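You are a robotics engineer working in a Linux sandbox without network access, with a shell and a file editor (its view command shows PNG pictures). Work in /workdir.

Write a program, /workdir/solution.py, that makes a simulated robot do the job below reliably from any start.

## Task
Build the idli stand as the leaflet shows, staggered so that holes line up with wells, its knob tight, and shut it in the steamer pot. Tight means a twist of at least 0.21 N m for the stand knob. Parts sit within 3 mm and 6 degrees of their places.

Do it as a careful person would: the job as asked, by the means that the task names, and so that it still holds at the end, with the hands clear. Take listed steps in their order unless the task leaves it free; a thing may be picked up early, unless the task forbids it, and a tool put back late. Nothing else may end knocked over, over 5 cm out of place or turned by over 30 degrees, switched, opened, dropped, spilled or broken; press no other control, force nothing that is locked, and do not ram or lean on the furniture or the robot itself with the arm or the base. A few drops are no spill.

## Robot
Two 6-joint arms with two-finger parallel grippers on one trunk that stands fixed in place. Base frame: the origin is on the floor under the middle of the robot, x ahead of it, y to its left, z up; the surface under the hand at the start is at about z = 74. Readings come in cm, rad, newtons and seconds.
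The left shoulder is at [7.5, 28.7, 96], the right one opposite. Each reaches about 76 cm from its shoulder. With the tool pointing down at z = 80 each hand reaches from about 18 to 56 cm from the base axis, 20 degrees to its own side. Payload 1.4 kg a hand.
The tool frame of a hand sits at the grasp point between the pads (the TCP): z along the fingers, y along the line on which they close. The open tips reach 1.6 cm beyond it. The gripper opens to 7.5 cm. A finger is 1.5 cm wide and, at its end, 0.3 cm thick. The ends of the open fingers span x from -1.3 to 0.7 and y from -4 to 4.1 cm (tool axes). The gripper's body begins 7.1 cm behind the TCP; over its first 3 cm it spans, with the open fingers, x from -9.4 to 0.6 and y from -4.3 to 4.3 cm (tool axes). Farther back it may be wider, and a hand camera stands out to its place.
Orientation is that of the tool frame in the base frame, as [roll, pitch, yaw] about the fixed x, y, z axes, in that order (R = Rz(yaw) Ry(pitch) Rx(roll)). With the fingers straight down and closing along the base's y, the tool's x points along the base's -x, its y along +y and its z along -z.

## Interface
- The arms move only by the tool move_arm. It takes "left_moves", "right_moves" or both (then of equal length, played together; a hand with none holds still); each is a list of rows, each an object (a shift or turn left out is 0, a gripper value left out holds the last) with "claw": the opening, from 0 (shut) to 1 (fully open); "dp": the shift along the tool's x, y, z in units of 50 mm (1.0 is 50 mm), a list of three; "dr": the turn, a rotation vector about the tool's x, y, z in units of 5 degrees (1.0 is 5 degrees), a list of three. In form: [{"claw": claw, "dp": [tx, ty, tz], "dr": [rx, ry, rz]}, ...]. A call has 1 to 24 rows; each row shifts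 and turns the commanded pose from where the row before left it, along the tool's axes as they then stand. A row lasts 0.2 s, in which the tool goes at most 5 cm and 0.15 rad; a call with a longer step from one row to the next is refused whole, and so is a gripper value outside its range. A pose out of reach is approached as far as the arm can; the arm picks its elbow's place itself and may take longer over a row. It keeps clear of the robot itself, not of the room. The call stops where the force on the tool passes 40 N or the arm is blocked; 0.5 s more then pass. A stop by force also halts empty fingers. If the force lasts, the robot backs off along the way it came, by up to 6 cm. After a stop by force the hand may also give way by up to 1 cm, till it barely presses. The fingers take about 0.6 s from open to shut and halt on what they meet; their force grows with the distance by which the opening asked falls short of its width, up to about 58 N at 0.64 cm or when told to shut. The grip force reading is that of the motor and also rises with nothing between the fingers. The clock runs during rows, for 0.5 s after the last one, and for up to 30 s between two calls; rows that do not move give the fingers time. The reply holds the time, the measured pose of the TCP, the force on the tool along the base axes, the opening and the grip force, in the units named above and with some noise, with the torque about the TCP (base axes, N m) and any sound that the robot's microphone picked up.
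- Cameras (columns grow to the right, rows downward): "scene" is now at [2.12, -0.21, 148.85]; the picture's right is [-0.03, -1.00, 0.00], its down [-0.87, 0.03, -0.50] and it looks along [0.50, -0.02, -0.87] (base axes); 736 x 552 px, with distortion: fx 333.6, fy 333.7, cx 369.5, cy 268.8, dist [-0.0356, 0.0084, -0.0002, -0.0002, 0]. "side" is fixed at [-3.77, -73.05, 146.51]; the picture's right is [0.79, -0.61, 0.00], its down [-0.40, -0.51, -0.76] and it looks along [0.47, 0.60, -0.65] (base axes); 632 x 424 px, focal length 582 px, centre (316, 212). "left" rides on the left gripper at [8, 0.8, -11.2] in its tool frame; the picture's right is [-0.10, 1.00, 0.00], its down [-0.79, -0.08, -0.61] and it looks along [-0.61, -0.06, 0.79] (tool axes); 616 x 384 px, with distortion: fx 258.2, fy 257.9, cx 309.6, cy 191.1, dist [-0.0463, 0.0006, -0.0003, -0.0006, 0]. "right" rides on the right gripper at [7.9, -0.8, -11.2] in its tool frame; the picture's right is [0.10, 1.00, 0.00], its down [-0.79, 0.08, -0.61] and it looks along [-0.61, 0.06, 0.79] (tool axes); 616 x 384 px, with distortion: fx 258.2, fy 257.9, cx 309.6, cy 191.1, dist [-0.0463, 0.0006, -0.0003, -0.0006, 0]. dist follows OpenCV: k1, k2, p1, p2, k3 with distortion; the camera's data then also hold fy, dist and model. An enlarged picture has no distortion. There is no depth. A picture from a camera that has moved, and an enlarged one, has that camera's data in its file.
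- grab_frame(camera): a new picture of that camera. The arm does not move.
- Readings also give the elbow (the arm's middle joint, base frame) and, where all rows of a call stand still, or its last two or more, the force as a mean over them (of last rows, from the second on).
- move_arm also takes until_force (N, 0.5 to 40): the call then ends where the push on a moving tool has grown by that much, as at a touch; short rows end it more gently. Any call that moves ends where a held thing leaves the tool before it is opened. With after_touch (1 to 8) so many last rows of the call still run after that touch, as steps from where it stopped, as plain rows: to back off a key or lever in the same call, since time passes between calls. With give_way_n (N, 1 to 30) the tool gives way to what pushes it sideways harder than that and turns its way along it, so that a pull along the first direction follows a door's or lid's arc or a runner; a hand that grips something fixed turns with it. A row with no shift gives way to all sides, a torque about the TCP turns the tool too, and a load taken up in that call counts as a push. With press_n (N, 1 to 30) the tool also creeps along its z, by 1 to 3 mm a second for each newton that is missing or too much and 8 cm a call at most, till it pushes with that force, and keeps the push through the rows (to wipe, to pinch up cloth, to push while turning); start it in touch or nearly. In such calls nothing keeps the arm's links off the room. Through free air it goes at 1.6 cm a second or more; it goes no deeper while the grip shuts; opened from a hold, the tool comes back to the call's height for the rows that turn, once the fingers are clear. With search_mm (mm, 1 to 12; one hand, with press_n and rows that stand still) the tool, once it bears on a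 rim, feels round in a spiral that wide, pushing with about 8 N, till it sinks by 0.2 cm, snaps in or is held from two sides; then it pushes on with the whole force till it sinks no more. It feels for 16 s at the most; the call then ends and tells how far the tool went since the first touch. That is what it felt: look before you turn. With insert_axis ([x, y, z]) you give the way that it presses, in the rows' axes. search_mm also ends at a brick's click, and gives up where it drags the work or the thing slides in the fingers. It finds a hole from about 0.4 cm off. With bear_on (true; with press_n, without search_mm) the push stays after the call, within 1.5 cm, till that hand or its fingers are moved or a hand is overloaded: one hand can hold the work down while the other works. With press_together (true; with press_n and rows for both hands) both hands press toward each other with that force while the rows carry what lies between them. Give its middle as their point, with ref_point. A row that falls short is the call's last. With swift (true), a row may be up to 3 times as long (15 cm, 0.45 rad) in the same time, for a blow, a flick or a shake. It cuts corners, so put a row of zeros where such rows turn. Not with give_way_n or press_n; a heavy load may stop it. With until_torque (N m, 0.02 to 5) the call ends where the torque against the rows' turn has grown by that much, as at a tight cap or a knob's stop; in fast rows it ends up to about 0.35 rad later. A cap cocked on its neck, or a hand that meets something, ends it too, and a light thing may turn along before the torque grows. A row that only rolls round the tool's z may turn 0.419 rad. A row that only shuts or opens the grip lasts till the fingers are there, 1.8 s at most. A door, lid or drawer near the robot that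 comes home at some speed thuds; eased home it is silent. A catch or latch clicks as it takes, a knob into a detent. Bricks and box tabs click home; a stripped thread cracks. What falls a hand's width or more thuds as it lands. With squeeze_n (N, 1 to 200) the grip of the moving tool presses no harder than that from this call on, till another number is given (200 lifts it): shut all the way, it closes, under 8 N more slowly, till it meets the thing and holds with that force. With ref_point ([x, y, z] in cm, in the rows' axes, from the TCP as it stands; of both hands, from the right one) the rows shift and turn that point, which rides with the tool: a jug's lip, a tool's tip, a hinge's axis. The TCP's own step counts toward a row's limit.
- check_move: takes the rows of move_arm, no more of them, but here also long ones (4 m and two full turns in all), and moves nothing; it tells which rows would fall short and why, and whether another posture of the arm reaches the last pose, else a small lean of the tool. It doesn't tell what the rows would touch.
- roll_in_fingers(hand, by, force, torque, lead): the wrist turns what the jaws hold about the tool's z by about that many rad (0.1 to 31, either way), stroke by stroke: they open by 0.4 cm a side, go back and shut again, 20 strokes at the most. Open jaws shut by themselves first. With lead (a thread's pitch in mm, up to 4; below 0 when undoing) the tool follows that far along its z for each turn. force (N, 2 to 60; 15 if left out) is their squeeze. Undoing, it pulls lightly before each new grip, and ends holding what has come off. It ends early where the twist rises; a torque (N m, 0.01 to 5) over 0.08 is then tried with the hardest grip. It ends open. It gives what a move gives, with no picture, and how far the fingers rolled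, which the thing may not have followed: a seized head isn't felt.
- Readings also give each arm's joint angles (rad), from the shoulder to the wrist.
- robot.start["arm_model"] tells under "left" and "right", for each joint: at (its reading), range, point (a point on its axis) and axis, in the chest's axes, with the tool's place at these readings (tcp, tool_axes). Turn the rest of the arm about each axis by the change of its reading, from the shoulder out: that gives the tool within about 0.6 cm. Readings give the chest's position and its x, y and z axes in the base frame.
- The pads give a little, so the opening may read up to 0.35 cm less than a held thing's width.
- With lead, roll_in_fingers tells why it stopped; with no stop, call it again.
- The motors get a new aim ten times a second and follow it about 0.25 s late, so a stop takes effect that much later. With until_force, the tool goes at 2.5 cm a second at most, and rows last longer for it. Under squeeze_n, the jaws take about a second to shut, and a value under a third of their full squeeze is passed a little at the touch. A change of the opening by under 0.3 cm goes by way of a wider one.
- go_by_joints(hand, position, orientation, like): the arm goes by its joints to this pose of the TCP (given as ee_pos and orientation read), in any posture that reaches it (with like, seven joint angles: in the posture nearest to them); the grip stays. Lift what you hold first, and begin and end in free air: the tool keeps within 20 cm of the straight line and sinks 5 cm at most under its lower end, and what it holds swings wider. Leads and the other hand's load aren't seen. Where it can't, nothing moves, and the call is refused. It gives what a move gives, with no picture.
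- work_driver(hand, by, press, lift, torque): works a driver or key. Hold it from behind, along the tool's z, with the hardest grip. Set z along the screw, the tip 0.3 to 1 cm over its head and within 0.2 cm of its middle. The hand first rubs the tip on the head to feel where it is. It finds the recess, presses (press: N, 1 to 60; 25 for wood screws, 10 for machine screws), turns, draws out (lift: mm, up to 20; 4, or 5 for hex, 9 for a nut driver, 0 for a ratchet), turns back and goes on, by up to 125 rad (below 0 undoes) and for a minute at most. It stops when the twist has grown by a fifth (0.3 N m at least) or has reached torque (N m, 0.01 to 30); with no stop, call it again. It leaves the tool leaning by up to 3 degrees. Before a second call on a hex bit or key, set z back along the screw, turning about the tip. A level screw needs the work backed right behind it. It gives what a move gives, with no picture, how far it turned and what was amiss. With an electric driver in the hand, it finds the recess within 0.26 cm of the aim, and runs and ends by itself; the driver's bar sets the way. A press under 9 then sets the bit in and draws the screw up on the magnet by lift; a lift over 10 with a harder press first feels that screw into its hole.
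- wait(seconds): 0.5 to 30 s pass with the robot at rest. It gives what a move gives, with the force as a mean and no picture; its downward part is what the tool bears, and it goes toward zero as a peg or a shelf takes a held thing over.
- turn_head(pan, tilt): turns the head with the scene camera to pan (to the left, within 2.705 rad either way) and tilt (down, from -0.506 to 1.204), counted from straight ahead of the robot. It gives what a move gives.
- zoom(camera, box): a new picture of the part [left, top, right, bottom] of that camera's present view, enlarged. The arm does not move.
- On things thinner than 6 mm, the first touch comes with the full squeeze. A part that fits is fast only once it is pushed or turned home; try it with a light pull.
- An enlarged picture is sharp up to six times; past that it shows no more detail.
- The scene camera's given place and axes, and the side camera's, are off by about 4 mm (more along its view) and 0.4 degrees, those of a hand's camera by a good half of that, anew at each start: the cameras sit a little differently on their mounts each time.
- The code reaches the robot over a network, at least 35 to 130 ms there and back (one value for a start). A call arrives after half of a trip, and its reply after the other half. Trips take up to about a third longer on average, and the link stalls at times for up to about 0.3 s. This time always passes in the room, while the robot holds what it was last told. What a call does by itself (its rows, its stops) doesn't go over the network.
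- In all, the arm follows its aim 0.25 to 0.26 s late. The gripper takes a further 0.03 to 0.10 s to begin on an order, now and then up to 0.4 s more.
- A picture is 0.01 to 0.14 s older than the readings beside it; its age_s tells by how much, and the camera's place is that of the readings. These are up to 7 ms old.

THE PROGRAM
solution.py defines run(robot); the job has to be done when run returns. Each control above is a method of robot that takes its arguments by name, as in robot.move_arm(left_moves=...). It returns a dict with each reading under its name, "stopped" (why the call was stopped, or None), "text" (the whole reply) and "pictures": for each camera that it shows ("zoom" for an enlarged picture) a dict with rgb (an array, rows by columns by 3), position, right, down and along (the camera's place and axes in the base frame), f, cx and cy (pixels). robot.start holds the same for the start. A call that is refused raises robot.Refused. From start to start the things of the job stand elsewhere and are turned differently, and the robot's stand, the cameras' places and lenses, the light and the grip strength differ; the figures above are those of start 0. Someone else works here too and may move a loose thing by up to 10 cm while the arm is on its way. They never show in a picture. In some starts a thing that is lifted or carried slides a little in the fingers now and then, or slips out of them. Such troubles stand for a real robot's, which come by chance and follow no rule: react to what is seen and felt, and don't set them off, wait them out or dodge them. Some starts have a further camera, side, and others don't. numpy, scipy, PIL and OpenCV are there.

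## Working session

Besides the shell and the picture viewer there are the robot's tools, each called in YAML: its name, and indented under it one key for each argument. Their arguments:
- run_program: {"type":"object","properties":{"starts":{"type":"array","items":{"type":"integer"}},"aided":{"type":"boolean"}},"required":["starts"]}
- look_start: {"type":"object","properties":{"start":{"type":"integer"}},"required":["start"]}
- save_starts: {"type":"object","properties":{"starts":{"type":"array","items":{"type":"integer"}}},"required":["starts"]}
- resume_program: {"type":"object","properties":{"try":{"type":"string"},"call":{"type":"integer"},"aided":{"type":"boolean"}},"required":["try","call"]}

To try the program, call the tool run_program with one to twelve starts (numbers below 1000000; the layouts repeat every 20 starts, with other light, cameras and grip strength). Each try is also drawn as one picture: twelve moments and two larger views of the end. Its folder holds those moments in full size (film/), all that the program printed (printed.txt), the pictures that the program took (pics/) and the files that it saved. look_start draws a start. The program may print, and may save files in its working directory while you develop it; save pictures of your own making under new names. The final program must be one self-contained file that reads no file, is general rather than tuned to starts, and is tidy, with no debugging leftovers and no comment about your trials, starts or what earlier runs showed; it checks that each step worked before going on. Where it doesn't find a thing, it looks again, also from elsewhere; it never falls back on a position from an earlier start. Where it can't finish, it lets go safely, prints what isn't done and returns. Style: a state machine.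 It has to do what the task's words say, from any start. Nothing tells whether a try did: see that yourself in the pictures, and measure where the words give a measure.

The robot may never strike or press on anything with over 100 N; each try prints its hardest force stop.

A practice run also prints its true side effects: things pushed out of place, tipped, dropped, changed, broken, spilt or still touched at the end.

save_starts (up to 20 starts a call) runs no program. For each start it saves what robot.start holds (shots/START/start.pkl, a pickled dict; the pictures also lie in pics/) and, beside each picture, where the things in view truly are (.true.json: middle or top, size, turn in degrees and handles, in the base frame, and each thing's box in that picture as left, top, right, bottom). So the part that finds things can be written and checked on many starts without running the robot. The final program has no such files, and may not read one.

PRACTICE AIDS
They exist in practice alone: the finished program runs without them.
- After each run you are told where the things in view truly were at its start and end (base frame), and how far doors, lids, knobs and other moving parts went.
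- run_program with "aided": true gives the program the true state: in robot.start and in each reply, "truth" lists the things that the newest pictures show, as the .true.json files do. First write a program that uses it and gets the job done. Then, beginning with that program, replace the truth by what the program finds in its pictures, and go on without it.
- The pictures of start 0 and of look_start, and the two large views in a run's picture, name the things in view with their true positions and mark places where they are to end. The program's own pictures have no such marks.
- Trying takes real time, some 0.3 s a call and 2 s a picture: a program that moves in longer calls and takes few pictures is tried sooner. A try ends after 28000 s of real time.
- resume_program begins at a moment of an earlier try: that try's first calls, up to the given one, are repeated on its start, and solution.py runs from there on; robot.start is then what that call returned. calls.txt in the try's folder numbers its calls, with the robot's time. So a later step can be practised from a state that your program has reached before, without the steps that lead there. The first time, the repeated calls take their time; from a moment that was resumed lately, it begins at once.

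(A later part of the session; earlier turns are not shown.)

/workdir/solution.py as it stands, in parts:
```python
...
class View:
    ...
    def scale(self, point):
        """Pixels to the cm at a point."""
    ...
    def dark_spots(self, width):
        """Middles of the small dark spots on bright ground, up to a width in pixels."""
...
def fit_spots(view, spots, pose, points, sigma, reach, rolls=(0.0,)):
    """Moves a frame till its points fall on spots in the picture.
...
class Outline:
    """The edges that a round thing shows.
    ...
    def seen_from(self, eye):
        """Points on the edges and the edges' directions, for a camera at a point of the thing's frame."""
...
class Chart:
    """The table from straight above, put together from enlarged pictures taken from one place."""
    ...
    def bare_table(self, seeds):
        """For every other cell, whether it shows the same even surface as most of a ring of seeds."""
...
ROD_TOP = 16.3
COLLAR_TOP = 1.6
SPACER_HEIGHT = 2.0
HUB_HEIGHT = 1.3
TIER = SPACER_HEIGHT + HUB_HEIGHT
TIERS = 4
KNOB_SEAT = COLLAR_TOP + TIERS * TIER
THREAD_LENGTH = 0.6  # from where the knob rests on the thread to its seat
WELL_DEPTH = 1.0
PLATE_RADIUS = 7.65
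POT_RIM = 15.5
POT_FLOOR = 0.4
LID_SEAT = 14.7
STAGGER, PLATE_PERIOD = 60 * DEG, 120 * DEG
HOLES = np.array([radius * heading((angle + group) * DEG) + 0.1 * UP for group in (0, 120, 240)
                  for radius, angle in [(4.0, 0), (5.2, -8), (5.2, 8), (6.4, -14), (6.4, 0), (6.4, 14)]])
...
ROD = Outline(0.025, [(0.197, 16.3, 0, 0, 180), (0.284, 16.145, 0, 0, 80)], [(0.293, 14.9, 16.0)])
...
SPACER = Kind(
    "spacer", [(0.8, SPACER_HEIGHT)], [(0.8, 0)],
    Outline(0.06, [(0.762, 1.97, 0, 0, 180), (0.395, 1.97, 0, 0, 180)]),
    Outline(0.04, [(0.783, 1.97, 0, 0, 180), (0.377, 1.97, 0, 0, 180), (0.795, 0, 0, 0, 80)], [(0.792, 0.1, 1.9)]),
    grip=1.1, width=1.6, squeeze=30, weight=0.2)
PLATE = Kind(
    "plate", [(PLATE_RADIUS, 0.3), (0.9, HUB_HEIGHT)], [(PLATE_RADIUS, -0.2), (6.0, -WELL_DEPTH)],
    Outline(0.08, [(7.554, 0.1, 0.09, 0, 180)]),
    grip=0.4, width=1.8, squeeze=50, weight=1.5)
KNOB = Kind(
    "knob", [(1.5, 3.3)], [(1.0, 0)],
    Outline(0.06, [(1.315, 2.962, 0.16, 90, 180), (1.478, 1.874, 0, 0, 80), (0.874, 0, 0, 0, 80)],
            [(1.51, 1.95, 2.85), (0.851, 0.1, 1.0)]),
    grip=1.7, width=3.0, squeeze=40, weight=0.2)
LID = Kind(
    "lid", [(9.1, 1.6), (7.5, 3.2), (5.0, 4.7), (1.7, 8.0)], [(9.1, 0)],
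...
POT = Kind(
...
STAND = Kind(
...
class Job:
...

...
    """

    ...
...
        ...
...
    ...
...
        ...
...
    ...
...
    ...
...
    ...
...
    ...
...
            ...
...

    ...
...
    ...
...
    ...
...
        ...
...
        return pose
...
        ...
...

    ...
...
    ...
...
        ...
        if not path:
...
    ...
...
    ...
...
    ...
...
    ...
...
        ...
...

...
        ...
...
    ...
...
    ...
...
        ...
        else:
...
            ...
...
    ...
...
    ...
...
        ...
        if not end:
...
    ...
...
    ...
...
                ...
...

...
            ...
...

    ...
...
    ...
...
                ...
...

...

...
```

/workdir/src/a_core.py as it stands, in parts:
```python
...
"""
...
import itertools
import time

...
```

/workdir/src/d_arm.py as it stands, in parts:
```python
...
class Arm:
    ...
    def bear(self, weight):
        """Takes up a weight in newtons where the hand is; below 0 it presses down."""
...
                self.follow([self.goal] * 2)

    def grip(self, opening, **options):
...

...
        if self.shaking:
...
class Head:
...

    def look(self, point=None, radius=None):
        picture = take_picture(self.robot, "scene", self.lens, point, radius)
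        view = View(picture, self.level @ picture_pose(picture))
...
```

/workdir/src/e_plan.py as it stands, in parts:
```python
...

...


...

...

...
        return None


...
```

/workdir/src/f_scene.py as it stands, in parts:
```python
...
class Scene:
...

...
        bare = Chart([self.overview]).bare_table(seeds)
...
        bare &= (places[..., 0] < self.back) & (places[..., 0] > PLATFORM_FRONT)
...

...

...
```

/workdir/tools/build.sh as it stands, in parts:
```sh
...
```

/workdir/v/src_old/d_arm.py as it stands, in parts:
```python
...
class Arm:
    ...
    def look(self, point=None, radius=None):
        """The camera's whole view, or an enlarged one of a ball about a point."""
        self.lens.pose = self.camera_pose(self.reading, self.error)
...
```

```bash
cd /workdir; ls src; cat > src/g_job.py <<'E'
# ---------------------------------------------------------------- the job

LOOSE_TWIST, TIGHT_TWIST, MOST_TWIST = 0.26, 0.33, 0.5  # N m on the knob, beyond the wrist's own friction
MOST_SETBACKS, MOST_PICKS = 7, 40
NEAR_RIM = {STAND: Outline(0.08, [(5.41, 0.33, 0, 0, 70)]),
            PLATE: Outline(0.08, [(7.554, 0.1, 0.09, 0, 60)]),
            POT: Outline(0.1, [(8.895, 15.44, 0.174, 0, 60), (8.895, 15.44, -0.174, 0, 60)])}


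class Job:
    """The state machine. Each state is a method that does one step and returns the next state.

    begin -> calibrate -> look -> decide -> pick -> a delivery -> look ...
    The deliveries are thread, restagger, put_in_pot, cover and set_aside. With the knob on the rod,
    decide leads to screw -> tighten; with nothing to take, to search; with the pot shut, to finish.
    A Trouble in any state leads to recover, and from there to look or to give_up.
    """

    def __init__(self, robot):
        self.robot, self.head = robot, Head(robot)
        self.arms = [Arm(robot, side) for side in ("left", "right")]
        self.uncalibrated = list(self.arms)
        self.scene = self.back = None
        self.plan = self.delivery = self.taken = self.stagger = self.stroke = None
        self.tight = self.potted = self.lid_moved = False
        self.setbacks = self.picks = self.centrings = 0
        self.dice = np.random.default_rng(0)

    # Getting ready.

    def begin(self):
        """Clears the head's view, levels its camera and finds how far back the work surface is free."""
        for arm in self.arms:
            self.park(arm)
        self.robot.turn_head(pan=-0.05 + (0, 0.2, -0.2)[self.setbacks % 3], tilt=1.05)
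        self.head, self.uncalibrated = Head(self.robot), list(self.arms)
        self.head.look()
        scene = Scene(self.head)
        if len(scene.plates) < 3 or not scene.stand or not scene.pot:
            raise Trouble("the plates, the stand and the pot are not all to be seen")
        self.head.correct(scene.levelling())
        self.back = max([plate.p[0] + 9 for plate in scene.plates] + [scene.pot.p[0] + 12])
        self.scene = Scene(self.head, self.back)
        return self.calibrate

    def calibrate(self):
        """Finds an arm's errors from where its camera sees the plates' holes in several postures."""
        arm, sightings = self.uncalibrated[0], []
        marks = np.vstack([plate.pose.apply(HOLES) for plate in self.scene.plates])
        for pose, middle in calibration_views(arm, self.scene):
            self.travel(arm, pose)
            view = arm.look(middle, 12)
            pivot = Pose(view.pose.p)
            moved, used = fit_spots(view, view.dark_spots(max(9, view.scale(middle))), pivot, pivot.local(marks),
                                    deviations(2, 2, 0.1, 0.1), 0.22 * view.focal[0], np.arange(-4, 5) * 2.5 * DEG)
            if used.sum() >= 18:
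                sightings.append((arm.reading, pivot @ moved.inverse() @ view.pose))
                arm.calibrate(sightings)
        self.park(arm)
        if len(sightings) < 4 or (arm.calibrate(sightings) < 4).sum() < 4:
            raise Trouble(f"the {arm.side} hand's camera doesn't agree with the head's")
        self.uncalibrated.remove(arm)
        return self.calibrate if self.uncalibrated else self.look

    # Finding out what is next.

    def look(self):
        for arm in self.arms:
            self.park(arm)
        self.scene = Scene(self.head, self.back)
        return self.decide

    def decide(self):
        scene = self.scene
        if self.carrier:
            return self.delivery if self.setbacks < 3 else self.set_aside
        if scene.covered and self.potted and scene.lid.pose.lean < 1.2 * DEG:
            return self.finish
        if scene.top_knob and not self.tight:
            return self.screw
        for things, goal, delivery in self.errands():
            self.plan, self.delivery = self.choose_grasp(things, goal), delivery
            if self.plan:
                return self.pick
        return self.search

    def errands(self):
        """What to take next, where to and how; after that, what would make way for it."""
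        scene = self.scene
        if scene.covered:
            yield ([scene.lid], self.lid_goal(), self.cover) if self.potted else self.clearing(scene.lid)
        elif not scene.stand or not scene.pot:
            return
        elif scene.top_knob:
            off_centre = flat(scene.stand.p - scene.pot.p)
            self.potted = off_centre < (0.18 if self.centrings < 3 else 0.3 if self.centrings < 5 else 1.2)
            if not self.potted:
                pose = Pose(scene.stand.p + KNOB_SEAT * UP, rot_z(scene.top_plate.pose.yaw))
                yield [Thing(BUILT_STAND, pose)], self.pot_goal(), self.put_in_pot
            elif scene.lid:
                yield [scene.lid], self.lid_goal(), self.cover
                yield self.clearing(scene.lid)
        elif self.stagger_error() > 3 * DEG:
            yield [scene.top_plate], self.stagger_goal(), self.restagger
        elif scene.top_spacer:
            self.stagger = None
            for part in scene.small_parts:
                if self.shaded(part, scene.tiers + 1):
                    yield self.clearing(part)
            yield scene.plates, self.rod_goal(PLATE), self.thread
            if scene.plates:
                yield self.clearing(scene.stand)
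        else:
            self.stagger = None
            kind = SPACER if scene.tiers < TIERS else KNOB
            parts = [part for part in scene.small_parts if part.kind is kind and not (
                scene.lid and flat(part.p - scene.lid.p) < LID.radius + kind.radius + 0.3)]
            yield [part for part in parts if self.shaded(part, TIERS)], self.rod_goal(kind), self.thread
            yield parts, self.rod_goal(kind), self.thread
            for part in parts:
                yield self.clearing(part)
            if any(flat(part.p - scene.stand.p) < 14 for part in parts):
                yield self.clearing(scene.stand)
            if scene.lid and not self.lid_moved:
                yield self.clearing(scene.lid)

    def clearing(self, thing):
        return [thing], self.aside_goal(thing), self.set_aside

    def stagger_error(self):
        """How far the plate last put on is turned from its place; 0 where the stand has been moved since."""
        if not self.stagger:
            return 0.0
        top = self.scene.top_plate
        if not top or np.linalg.norm(top.p - self.stagger.p) > 1.5:
            return 0.0
        return abs(wrap(top.pose.yaw - self.stagger.yaw, PLATE_PERIOD))

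    def shaded(self, part, tiers):
        """Whether a small part would be out of sight or hard to take with so many plates on the stand."""
        if flat(part.p - self.scene.stand.p) > 24:
            return False
        room = self.scene.room([part], [Thing(PLATE, Pose(self.scene.stand.p + plate_height(tiers) * UP))])
        return any(room.hides(point, self.scene.eye) for point in part.p + ring(1.2, 1.0, 4)) or not any(
            cost < 3 for cost, _, _ in grasps(part, self.arms, room))

    def search(self):
        """Looks over the table with the hands' cameras for what the head doesn't see."""
        scene, known = self.scene, len(self.scene.things)
        for arm in self.arms[::-1]:
            for pose in lookouts(arm, scene.room()):
                self.travel(arm, pose)
                ahead = np.r_[(pose.p + 10 * (pose.R[:, 2] - pose.R[:, 0]))[:2], TABLE]
                scene.gather(arm, [(ahead, 100)] + [(ahead + side * pose.R[:, 1], 13) for side in (-13, 13)])
                if len(scene.things) > known:
                    self.park(arm)
                    return self.decide
            self.park(arm)
        raise Trouble("the next part can't be found or reached")

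    # Where things go.

    def rim_marks(self, thing):
        return thing.pose.apply(NEAR_RIM[thing.kind].seen_from(thing.pose.local(self.scene.eye))[0][::4])

    def rod_goal(self, kind):
        scene = self.scene
        if not scene.stand:
            return Goal(scene.room(), [], 0)
        room, rod_top = scene.room([scene.stand]), scene.stand.p[2] + ROD_TOP
        seat = scene.stand.p + (COLLAR_TOP + scene.tiers * TIER) * UP
        if kind is SPACER:
            return Goal(room, [seat], rod_top + 2.2 - seat[2], rod_top=rod_top)
        if kind is KNOB:
            return Goal(room, [seat + THREAD_LENGTH * UP], rod_top + 1.6 - seat[2], twist=-60 * DEG)
        crowded = any(flat(thing.p - seat) < PLATE_RADIUS + thing.kind.radius + 0.5
                      for thing in scene.things if thing not in scene.stack + scene.small_parts)
        seat = seat + SPACER_HEIGHT * UP
        over = np.r_[seat[:2], rod_top + WELL_DEPTH + 2.2]
        yaws = scene.top_plate and scene.top_plate.pose.yaw + STAGGER + PLATE_PERIOD * np.arange(3)
        marks = np.vstack([over + ring(5.5, 0, 16), self.rim_marks(scene.top_plate or scene.stand)])
        return Goal(room, [] if crowded else [seat], over[2] - seat[2], yaws, rod_top, marks=marks, eye=scene.eye)

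    def stagger_goal(self):
        top = self.scene.top_plate
        yaw = top.pose.yaw + wrap(self.stagger.yaw - top.pose.yaw, PLATE_PERIOD)
        return Goal(self.scene.room(self.scene.stack), [top.p], 0.5, [yaw])

    def pot_goal(self):
        pot = self.scene.pot
        if not pot:
            return Goal(self.scene.room(), [], 0)
        point, rise = pot.p + (POT_FLOOR + KNOB_SEAT) * UP, POT_RIM - POT_FLOOR + 2.2
        marks = np.vstack([point + ring(5.5, z - HUB_HEIGHT) for z in (0, rise)] + [self.rim_marks(pot)])
        return Goal(self.scene.room(self.scene.stack), [point], rise, marks=marks, eye=self.scene.eye)

    def lid_goal(self):
        pot = self.scene.pot
        if not pot:
            return Goal(self.scene.room(), [], 0)
        point, rise = pot.p + LID_SEAT * UP, 6.0
        marks = np.vstack([point + ring(9.0, rise, 16), self.rim_marks(pot)])
        return Goal(self.scene.room([self.scene.lid] + self.scene.stack), [point], rise, marks=marks, eye=self.scene.eye)

    def aside_goal(self, thing, or_back=False):
        """Bare places on the table, the handiest first; a plate only goes back to where it lay."""
        scene, kind = self.scene, thing.kind
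        own = scene.stack if kind in (STAND, BUILT_STAND) else [thing]
        others = [other for other in scene.things if other not in own]
        spots = [] if kind is PLATE else scene.handy_spots(thing, others, self.arms)
        if or_back and all(flat(other.p - thing.p) > other.kind.radius + kind.radius - 1.5 for other in others):
            spots.append(thing.p)
        return Goal(scene.room(own), spots, HOVER)

    # Taking things.

    def choose_grasp(self, things, goal):
        """The thing, arm, grasp and way there that suit both the taking and the goal best, or None."""
        scene, options, placings = self.scene, [], {}
        for thing in things if goal.points else []:
            own = scene.stack if thing.kind in (STAND, BUILT_STAND) or thing is scene.top_plate else [thing]
            rod_top = scene.stand.p[2] + ROD_TOP if thing is scene.top_plate else 0.0
            options += [(cost + self.dice.uniform(0, self.setbacks), thing, arm, grasp)
                        for cost, arm, grasp in grasps(thing, self.arms, scene.room(own), rod_top)]
        ranked = []
        for cost, thing, arm, grasp in sorted(options, key=lambda option: option[0]):
            load = Thing(thing.kind, grasp.inverse() @ thing.pose)
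            key = (arm, round(load.pose.R[2, 2], 2)) if goal.yaws is None else len(ranked)
            if key not in placings:
                placings[key] = goal.best(arm, load)[0]
            ranked.append((cost + placings[key], thing, arm, grasp))
        for cost, thing, arm, grasp in sorted(ranked, key=lambda option: option[0])[:12]:
            if cost < np.inf:
                path = scene.room().route(arm, arm.goal, grasp.shifted(HOVER * UP), hand_balls(thing.kind.opening))
                if path and arm.allows(path + [grasp]):
                    return thing, arm, grasp, path
        return None

    def pick(self):
        thing, arm, grasp, path = self.plan
        kind = thing.kind
        self.picks += 1
        arm.trim = np.zeros(6)
        arm.follow(path, kind.opening)
        arm.settle(0.3, 1)
        seen = self.sight(arm, thing)
        grasp = grasp.shifted(seen.apply(kind.grip * UP) - thing.pose.apply(kind.grip * UP))
        arm.way_out = grasp.p[2] + HOVER
        if thing is self.scene.top_plate:
            arm.way_out = max(arm.way_out, self.scene.stand.p[2] + ROD_TOP + 2)
        arm.follow([grasp.shifted(dz * UP) for dz in (2.6, 2.0, 1.3, 0.7, 0.3, 0.1)])
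        arm.goal = grasp
        arm.settle()
        self.close_on(arm, kind, kind.squeeze)
        arm.load, self.taken = Thing(kind, arm.pose.inverse() @ seen), Thing(kind, seen)
        arm.bear(kind.weight + (kind is STAND) * self.scene.tiers * PLATE.weight)
        if kind is LID and self.delivery == self.set_aside:
            self.lid_moved = True
            return self.look
        return self.delivery

    def sight(self, arm, thing):
        """Where a hand's camera sees a thing that should be close before it."""
        if thing.kind is PLATE:
            pose, holes = fit_plate(arm.look(thing.p, 9), thing.pose, deviations(0.5, 0.3, 0.01, 0.1), 1.2)
            found = holes >= 7
        else:
            view = arm.look(thing.pose.apply(thing.kind.grip * UP), 3.3)
            pose, share = thing.kind.handle.fit(view, thing.pose, deviations(0.3, 0.2, 0.002), 1.0)
            found = share > 0.35
        if not found:
            raise Trouble(f"the {thing.kind.name} is not where it was")
        return pose

    def close_on(self, arm, kind, squeeze):
        arm.grip(0, squeeze_n=squeeze)
        if not max(kind.width - 0.5, 0.15) < arm.opening < kind.width + 0.2:
            raise Trouble(f"the fingers have not closed on the {kind.name}")

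    @property
    def carrier(self):
        return next((arm for arm in self.arms if arm.load), None)

    # Getting about.

    def withdraw(self, arm):
        if arm.way_out and arm.way_out > arm.goal.p[2]:
            arm.slide(arm.goal.shifted((arm.way_out - arm.goal.p[2]) * UP), 6 if arm.load else 12)
        arm.way_out = None

    def route(self, arm, end, opening):
        """A way to a pose with what the hand holds, or None."""
        room = Room([], 75.0)
        if self.scene:
            lifted = arm.load and [thing for thing in self.scene.things if flat(thing.p - self.taken.p) < 1]
            room = self.scene.room(lifted or [])
        if not arm.load:
            return room.route(arm, arm.goal, end, hand_balls(opening or arm.opening))
        kind = arm.load.kind
        return room.route(arm, arm.goal, end, hand_balls(kind.width), arm.load.pose.apply(kind.hull), 13)

    def travel(self, arm, *ends, opening=None):
        """Goes to the first of some poses to which there is a way."""
        self.withdraw(arm)
        path = next(filter(None, (self.route(arm, end, opening) for end in ends if arm.margin(end) > 0.05)), None)
        if not path:
            raise Trouble(f"there is no way for the {arm.side} arm")
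        arm.trim = np.zeros(6)
        arm.follow(path, opening)

    def park(self, arm):
        """Takes an arm out of the head's view; a load stays upright and over the table."""
        if arm.parked:
            return
        side = np.sign(arm.base[1])
        if arm.load:
            tilt = stance(arm, arm.goal)[4]
            height = max(97, TABLE + 12 - (arm.load.pose.apply(arm.load.kind.hull) @ arm.goal.R[2]).min())
            self.travel(arm, *[pose_at(arm, reach, side * 40 * DEG, height, 0, tilt) for reach in (29, 34, 40, 46, 52)])
        else:
            self.travel(arm, Pose([20, side * 52, 100], hand_axes(side * 50 * DEG, 20 * DEG)))
        if arm.adrift and not arm.load:
            arm.realign()
        arm.parked = True

    def carry(self, arm, goal):
        """Brings the load over its goal; returns the pose in which it is to be let go, or None."""
        _, over, end = goal.best(arm, arm.load)
        if end and flat(arm.load_pose.p - end.p) > 1.5:
            self.travel(arm, arm.tip_for(over))
            arm.settle(0.3, 2)
        if end:
            arm.way_out = arm.tip_for(over).p[2]
        return end

    def bring(self, arm, pose, within=0.07, speed=6.0):
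        arm.slide(arm.tip_for(pose), speed)
        arm.settle(within)

    def let_go(self, arm, opening):
        arm.bear(0.0)
        arm.load = None
        arm.grip(opening)
        self.withdraw(arm)
        self.setbacks = 0

    # Watching a load.

    def track(self, arm, view):
        """Learns from a picture how the load sits in the fingers; tells whether it was seen."""
        kind = arm.load.kind

        def fit(sigma):
            if kind not in (PLATE, BUILT_STAND):
                return (kind.outline if kind is LID else kind.handle).fit(view, arm.load_pose, sigma, 1.0)
            to_plate = Pose(-HUB_HEIGHT * UP * (kind is BUILT_STAND))
            pose, holes = fit_plate(view, arm.load_pose @ to_plate, sigma, 1.2)
            return pose @ to_plate.inverse(), holes / len(HOLES)

        firm = fit(deviations(0.25, 0.15, 0.01 if kind is BUILT_STAND else 0.004, 0.1))
        slid = fit(deviations(0.5, 0.5, 0.15, 0.1))
        pose, share = slid if slid[1] > firm[1] + 0.13 else firm
        if share > 0.3:
            arm.load.pose = arm.pose.inverse() @ pose
        return share > 0.3

    def confirm(self, arm, view, thing):
        """Makes sure by its near rim, as far as the arm leaves it in sight, that a thing has not been moved."""
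        in_sight = share_in_sight(arm, arm.pose, hand_balls(arm.opening), self.rim_marks(thing), self.scene.eye)
        pose, share = NEAR_RIM[thing.kind].fit(view, thing.pose, deviations(0.2, 0.01, 0.002), 0.4)
        if in_sight > 0.3 and (share < 0.5 * in_sight or flat(pose.p - thing.p) > 0.5):
            raise Trouble(f"the {'pot' if thing.kind is POT else 'stand'} is not where it was")

    def find_rod(self, arm):
        """The rod's tip, in the same picture as the load that hangs over it."""
        scene = self.scene
        tip = scene.stand.p + ROD_TOP * UP
        if arm.load.kind is PLATE:
            below = scene.top_plate or scene.stand
            view = self.head.look((arm.load_pose.p + below.p) / 2, 13)
            self.confirm(arm, view, below)
            self.track(arm, view)
            return tip
        view = arm.look(tip + 1.8 * UP, 4.0)
        pose, share = ROD.fit(view, scene.stand.pose, deviations(0.3, 0.3, 0.002), 1.0)
        if share < 0.4:
            raise Trouble("the stand is not where it was")
        if not self.track(arm, view):
            raise Trouble(f"the {arm.load.kind.name} sits badly in the fingers")
        ray, shift = (tip - view.pose.p) / np.linalg.norm(tip - view.pose.p), pose.p - scene.stand.p
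        return tip + shift - 0.35 * (shift @ ray) * ray

    def steer(self, arm, pose, within):
        """Brings the load to a pose over the pot, by what the head sees of both."""
        pot = self.scene.pot
        for _ in range(4):
            view = self.head.look((arm.load_pose.p + pot.p + POT_RIM * UP) / 2, 11 + 0.25 * (pose.p[2] - pot.p[2] - 14))
            if pose.p[2] > pot.p[2] + POT_RIM + 2:
                self.confirm(arm, view, pot)
            self.track(arm, view)
            foot = arm.load.kind.hull[:, 2].min() * UP
            if max(flat(arm.load_pose.apply(point) - pose.apply(point)) for point in (foot, 0 * UP)) < within:
                return
            self.bring(arm, pose, 0.6 * within, 4)

    # The deliveries.

    def thread(self):
        """Lowers a spacer, a plate or the knob onto the rod; where it catches on the tip, it tries beside."""
        arm = self.carrier
        kind, goal = arm.load.kind, self.rod_goal(arm.load.kind)
        end = self.carry(arm, goal)
        if not end:
            return self.set_aside
        ahead = rot_z(bearing(arm.goal.R[:, 1]) - np.pi / 2)
        for offset in 0.22 * np.array([[0, 0, 0], [1, 0, 0], [-1, 0, 0], [0, 1, 0], [0, -1, 0]]):
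            at_tip = Pose(self.find_rod(arm) + ahead @ offset, end.R)
            self.bring(arm, at_tip.shifted(0.7 * UP), 0.06)
            self.stagger = end if kind is PLATE and self.scene.tiers else None
            arm.slide(arm.tip_for(at_tip.shifted(-1.4 * UP)), 2.5)
            if arm.lag[2] > -0.9:
                break
            arm.slide(arm.goal.shifted((arm.way_out - arm.goal.p[2]) * UP), 6)
        else:
            raise Trouble(f"the {kind.name} doesn't go onto the rod")
        if kind is KNOB:
            arm.load = None
            arm.turn_about(at_tip.p, goal.twist)
        else:
            depth = self.scene.stand.p[2] + ROD_TOP - goal.best(arm, arm.load)[2].p[2]
            arm.slide(arm.tip_for(at_tip.shifted((0.1 - depth) * UP)), 5)
            if arm.lag[2] < -1.2:
                raise Trouble(f"the {kind.name} sticks on the rod")
            if self.stagger:
                self.stagger = Pose(goal.points[0], end.R)
        self.let_go(arm, kind.opening)
        return self.look

    def restagger(self):
        arm = self.carrier
        error = wrap(self.stagger.yaw - arm.load_pose.yaw, PLATE_PERIOD)
        axis, arm.load = arm.load_pose.p, None
        arm.turn_about(axis, error, 4 * DEG)
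        self.let_go(arm, PLATE.opening)
        return self.look

    def put_in_pot(self):
        arm = self.carrier
        end = self.carry(arm, self.pot_goal())
        if not end:
            return self.set_aside
        if arm.load_pose.p[2] > end.p[2] + POT_RIM:
            self.steer(arm, Pose(np.r_[end.p[:2], arm.load_pose.p[2]], end.R), 0.3)
            for height in (12, 6):
                self.bring(arm, end.shifted(height * UP), 0.2)
        else:
            end = Pose(end.p, rot_z(arm.load_pose.yaw))
        arm.way_out = arm.tip_for(end).p[2] + HOVER + 1
        self.bring(arm, end.shifted(0.5 * UP), 0.1, 4)
        self.steer(arm, end.shifted(0.5 * UP), 0.08)
        arm.slide(arm.goal.shifted(-0.5 * UP), 1.5)
        self.centrings += 1
        self.let_go(arm, BUILT_STAND.opening)
        return self.look

    def cover(self):
        """Sets the lid on the pot and works it in under a light push."""
        arm = self.carrier
        end = self.carry(arm, self.lid_goal())
        if not end:
            return self.set_aside
        if arm.load_pose.p[2] < end.p[2] + 3:
            end = Pose(end.p, rot_z(arm.load_pose.yaw))
        self.bring(arm, end.shifted(4.5 * UP), 0.15)
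        self.steer(arm, end.shifted(4.5 * UP), 0.3)
        self.bring(arm, end.shifted(1.5 * UP), 0.08, 4)
        self.steer(arm, end.shifted(1.5 * UP), 0.08)
        arm.slide(arm.goal.shifted(-1.5 * UP), 2)
        middle, arm.weight = arm.goal, -2.5
        turns = np.linspace(0, 2, 22)
        arm.follow([middle.shifted(0.55 * np.sin(np.pi * turn / 2) * heading(2 * np.pi * turn)) for turn in turns])
        self.let_go(arm, LID.opening)
        return self.look

    def set_aside(self):
        arm = self.carrier
        end = self.carry(arm, self.aside_goal(self.taken, or_back=True))
        if not end:
            raise Trouble(f"there is no place for the {arm.load.kind.name}")
        self.bring(arm, end.shifted(0.7 * UP), 0.15)
        arm.slide(arm.goal.shifted(-0.8 * UP), 2)
        setbacks = self.setbacks
        self.let_go(arm, arm.load.kind.opening)
        self.setbacks = setbacks
        return self.look

    # The knob.

    def take_knob(self, arm, squeeze):
        """Swings the open hand back round the knob and grips it; returns the top plate's pose as seen from there."""
        plate, first, tilt = self.stroke.plate, self.stroke.first, self.stroke.tilt
        arm.turn_about(plate.p, wrap(first + np.pi / 2 - bearing(arm.goal.R[:, 1]) - 2.5) + 2.5, opening=KNOB.opening)
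        arm.settle(0.3, 1)
        plate.pose = self.sight(arm, plate)
        arm.follow([grasp_pose(plate.p + (HUB_HEIGHT + THREAD_LENGTH / 2 + KNOB.grip) * UP, first, tilt)])
        arm.settle(0.2, 1)
        self.close_on(arm, KNOB, squeeze)

    def screw(self):
        """Turns the knob down, stroke by stroke, till the stand turns with it."""
        stroke = self.stroke = Stroke.best(self.arms, self.scene)
        if not stroke:
            raise Trouble("no hand can turn the knob")
        arm, plate = stroke.arm, stroke.plate
        grasp = grasp_pose(plate.p + (HUB_HEIGHT + THREAD_LENGTH / 2 + KNOB.grip) * UP, stroke.first, stroke.tilt)
        self.travel(arm, grasp.shifted(HOVER * UP), opening=KNOB.opening)
        arm.settle(0.3, 1)
        grasp = grasp.shifted(self.sight(arm, plate).p - plate.p)
        arm.way_out = grasp.p[2] + HOVER
        arm.slide(grasp, 5)
        for count in range(int(10 * 2 * np.pi / stroke.angle)):
            yaw = plate.pose.yaw
            self.take_knob(arm, KNOB.squeeze)
            if count and abs(wrap(plate.pose.yaw - yaw, PLATE_PERIOD)) > 10 * DEG:
                return self.tighten
            arm.weight = -1.5
            arm.turn_about(plate.p, -stroke.angle, until_torque=MOST_TWIST)
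            stroke.frictions.append(arm.torque[2])
            blocked, arm.weight = arm.stopped, 0.0
            arm.grip(KNOB.opening)
            if blocked:
                self.take_knob(arm, KNOB.squeeze)
                return self.tighten
        raise Trouble("the knob doesn't come down")

    def tighten(self):
        """Presses the stand onto the table, so that it can't turn along, and twists the knob tight."""
        stroke = self.stroke
        arm, friction = stroke.arm, max(np.median(stroke.frictions), 0.0)
        for press in (20, 26, 32):
            self.close_on(arm, KNOB, BUILT_STAND.squeeze)
            arm.bear(-press)
            twists = []
            while len(twists) < min(stroke.angle, 100 * DEG) / (12 * DEG) - 1 and max(twists, default=0) < TIGHT_TWIST:
                arm.turn_about(stroke.plate.p, -12 * DEG, 3 * DEG)
                twists.append(arm.torque[2] - friction)
            arm.bear(0.0)
            self.tight = max(twists) >= TIGHT_TWIST or np.median(twists[-3:]) >= LOOSE_TWIST
            if self.tight:
                self.let_go(arm, KNOB.opening)
                return self.look
            arm.grip(KNOB.opening)
            self.take_knob(arm, KNOB.squeeze)
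        raise Trouble("the knob doesn't get tight")

    # Endings.

    def recover(self, trouble):
        """Frees the hands from where they are, keeping hold of a load, and looks again."""
        print(f"Looking again: {trouble}.")
        self.setbacks += 1
        for arm in self.arms:
            if not arm.load and not arm.parked:
                with contextlib.suppress(Trouble, self.robot.Refused):
                    arm.bear(0.0)
                    arm.grip(min(max(arm.opening + 1.5, KNOB.opening), FULL_OPENING))
        if self.setbacks > MOST_SETBACKS:
            return self.give_up
        return self.begin if self.uncalibrated else self.look

    def give_up(self):
        with contextlib.suppress(Trouble, self.robot.Refused):
            if self.carrier:
                self.set_aside()
        for arm in self.arms:
            with contextlib.suppress(Trouble, self.robot.Refused):
                self.park(arm)
        steps = [("stacking the spacers and plates", self.tight or self.scene and self.scene.tiers == TIERS),
                 ("tightening the knob", self.tight), ("setting the stand in the pot", self.potted),
                 ("shutting the pot", False), ("putting down what a hand holds", not self.carrier)]
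        print("Not done: " + ", ".join(step for step, done in steps if not done) + ".")

    def finish(self):
        print("The stand is built, its knob is tight and it is shut in the pot.")


def run(robot):
    job = Job(robot)
    state = job.begin
    while state:
        try:
            state = job.give_up() if job.picks > MOST_PICKS else state()
        except (Trouble, robot.Refused) as trouble:
            state = job.recover(trouble)
E
python3 - <<'E'
p='/workdir/src/a_core.py'; s=open(p).read()
s=s.replace('import itertools\n','import contextlib\nimport itertools\n')
open(p,'w').write(s)
p='/workdir/src/d_arm.py'; s=open(p).read()
s=s.replace('''        for self.weight in np.linspace(self.weight, weight, int(abs(weight - self.weight) / 7.5) + 2)[1:]:
            self.follow([self.goal] * 2)
''','''        for step in np.linspace(self.weight, weight, int(np.ceil(abs(weight - self.weight) / 7.5)) + 1)[1:]:
            slight, self.weight = abs(step - self.weight) < 0.5, step
            if not slight:
                self.follow([self.goal] * 2)
''')
s=s.replace('''"""The camera's whole view, or an enlarged one of a ball about a point."""''','''"""An enlarged view of a ball about a point, taken once the hand has come to rest."""''')
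s=s.replace("def look(self, point=None, radius=None):\n        \"\"\"An enl","def look(self, point, radius):\n        \"\"\"An enl")
open(p,'w').write(s)
p='/workdir/src/e_plan.py'; s=open(p).read()
s+='''def grasps(thing, arms, room, rod_top=0.0):
    """All ways to take a thing, as awkwardness, arm and pose; a rod through it may stand up to a height."""
    upright = thing.pose @ Pose(np.zeros(3), rot_z(-thing.pose.yaw))
    balls = hand_balls(thing.kind.opening)
    for arm, tilt, swing in itertools.product(arms, TILTS, SWINGS):
        if flat(thing.p - arm.base) < 75 and thing.p[2] + thing.kind.grip + rod_room(tilt) > rod_top:
            grasp = upright @ grasp_pose(thing.kind.grip * UP, bearing(thing.p - arm.base) + swing, tilt)
            cost = room.cost(arm, [grasp, grasp.shifted(HOVER * UP)], balls)
            if cost < np.inf:
                yield cost, arm, grasp


class Stroke:
    """A clockwise turn of the knob: the hand grips at the azimuth first and swings by angle."""

    def __init__(self, arm, plate, tilt, first, angle):
        self.arm, self.plate, self.tilt, self.first, self.angle = arm, plate, tilt, first, angle
        self.frictions = []

    @classmethod
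    def best(cls, arms, scene):
        """The longest stroke that shows in the plate's holes when the stand turns along, or None."""
        point, room, balls = scene.top_knob.p + KNOB.grip * UP, scene.room(scene.stack), hand_balls(KNOB.opening)
        for steps, tilt, arm in itertools.product((11, 10, 9, 7, 6, 5, 4), TILTS[[3, 4, 2, 5, 6]],
                                                  sorted(arms, key=lambda arm: flat(point - arm.base))):
            azimuths = bearing(point - arm.base) + SWINGS[len(SWINGS) // 2 - steps // 2:][:steps + 1]
            poses = [grasp_pose(point, azimuth, tilt) for azimuth in azimuths]
            if all(arm.margin(pose) > 0.15 and room.clearance(arm, pose, balls) > 1 for pose in poses):
                return cls(arm, scene.top_plate, tilt, azimuths[-1], azimuths[-1] - azimuths[0])
        return None


def calibration_views(arm, scene):
    """Seven postures, as unlike as can be, from which a hand's camera sees the plates; with the point to look at."""
    middles, room, balls = np.array([plate.p for plate in scene.plates]), scene.room(), hand_balls(FULL_OPENING)
    views, postures = [], []
    for x, y, swing, tilt in itertools.product(range(24, 57, 8), range(-12, 45, 8), (-30, 0, 30), (0, 20, 40)):
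        point = np.array([x, y, 95.0])
        pose = Pose(point, hand_axes(bearing(middles.mean(0) - point) + swing * DEG, tilt * DEG))
        local = (pose @ arm.eye).local(middles)
        across, down = local[:, :2].T / np.maximum(local[:, 2], 0.1)
        in_view = (np.abs(across) < 1) & (down > -0.65) & (down < -0.2)
        if (in_view.sum() >= 2 and flat(point - arm.base) > 26 and abs(stance(arm, pose)[3]) < 1.6
                and arm.margin(pose) > 0.3 and room.clearance(arm, pose, balls) > 4):
            views.append((pose, middles[in_view].mean(0)))
            postures.append(arm.joints_for(pose) * [2, 2, 1, 1, 2, 1])
    if len(views) < 7:
        raise Trouble(f"the {arm.side} hand's camera can't be brought to see the plates")
    postures = np.array(postures)
    chosen = [np.argmin(np.linalg.norm(postures - postures.mean(0), axis=1))]
    while len(chosen) < 7:
        chosen.append(np.argmax(np.linalg.norm(postures[:, None] - postures[chosen], axis=2).min(1)))
    return [views[k] for k in sorted(chosen, key=lambda k: postures[k, 5])]


def lookouts(arm, room):
    """Poses from which a hand's camera looks down on its half of the table, as steeply as the arm can."""
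    inward, balls = -np.sign(arm.base[1]), hand_balls(FULL_OPENING)
    for reach, direction in [(50, 45), (48, 20), (46, -25), (30, -20), (30, 10), (34, 45)]:
        poses = (pose_at(arm, reach, inward * direction * DEG, 98, 0, tilt) for tilt in TILTS)
        yield from itertools.islice((pose for pose in poses if room.cost(arm, [pose], balls) < 1), 1)


'''
open(p,'w').write(s)
p='/workdir/src/f_scene.py'; s=open(p).read()
i=s.index('    def free_spots(')
s=s[:i]+'''    def handy_spots(self, thing, others, arms):
        """Where on the bare table a thing would be out of the way, in sight and in reach, the best first."""
        kind, small = thing.kind, thing.kind in (SPACER, KNOB)
        footprint = kind.hull[kind.hull[:, 2].argmin()]
        seeds = [one.p + ring(one.kind.radius + 2.5, 0, 36) for one in (self.stand, self.lid, thing) if one]
        bare = Chart([self.overview]).bare_table(seeds)
        places = Chart.CORNER + (2 * np.moveaxis(np.indices(bare.shape), 0, -1) + 0.5) * Chart.CELL
        if kind in (STAND, BUILT_STAND):
            bare |= flat(places - thing.p[:2]) < flat(footprint) + 2
        bare &= (places[..., 0] < self.back) & (places[..., 0] > PLATFORM_FRONT)
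        space = cv2.distanceTransform(bare.astype(np.uint8), cv2.DIST_L2, 5)[::5, ::5] * 2 * Chart.CELL
        roomy = space > flat(footprint) + (1.5 if small else 0.2)
        spots, space = np.c_[places[::5, ::5][roomy], np.full(roomy.sum(), TABLE - footprint[2])], space[roomy]

        def spread(kind):
            return PLATE_RADIUS if kind is STAND else kind.radius

        moved = flat(spots - thing.p)
        reaches = np.array([flat(spots - arm.base) for arm in arms])
        cost = (0.1 * moved + np.where(moved < (10 if kind is LID else 3), np.inf, 0) + np.maximum(28 - spots[:, 0], 0)
                + 0.5 * np.maximum((reaches.max(0) if kind is STAND else reaches.min(0)) - 52, 0)
                + np.maximum(flat(footprint) + 2.5 - space, 0))
        for other in others:
            gap = flat(spots - other.p) - spread(kind) - spread(other.kind)
            wish = 5.0 if small or other.kind in (SPACER, KNOB) else 2.5
            cost += np.where(gap < 1.0, np.inf, 2 * np.maximum(wish - gap, 0))
        if small and self.stand:
            tower = Room([Thing(PLATE, Pose(self.stand.p + ROD_TOP * UP))], self.back)
            cost += [10 * tower.hides(spot, self.eye) for spot in spots]
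        return [spots[k] for k in np.argsort(cost)[:30:4] if cost[k] < np.inf]


'''
open(p,'w').write(s)
E
tools/build.sh; wc -l solution.py; python3 -m pyflakes solution.py 2>&1 | head
```

```text
a_core.py
b_vision.py
c_things.py
d_arm.py
e_plan.py
f_scene.py
1815 solution.py
python3.13: No module named pyflakes
```

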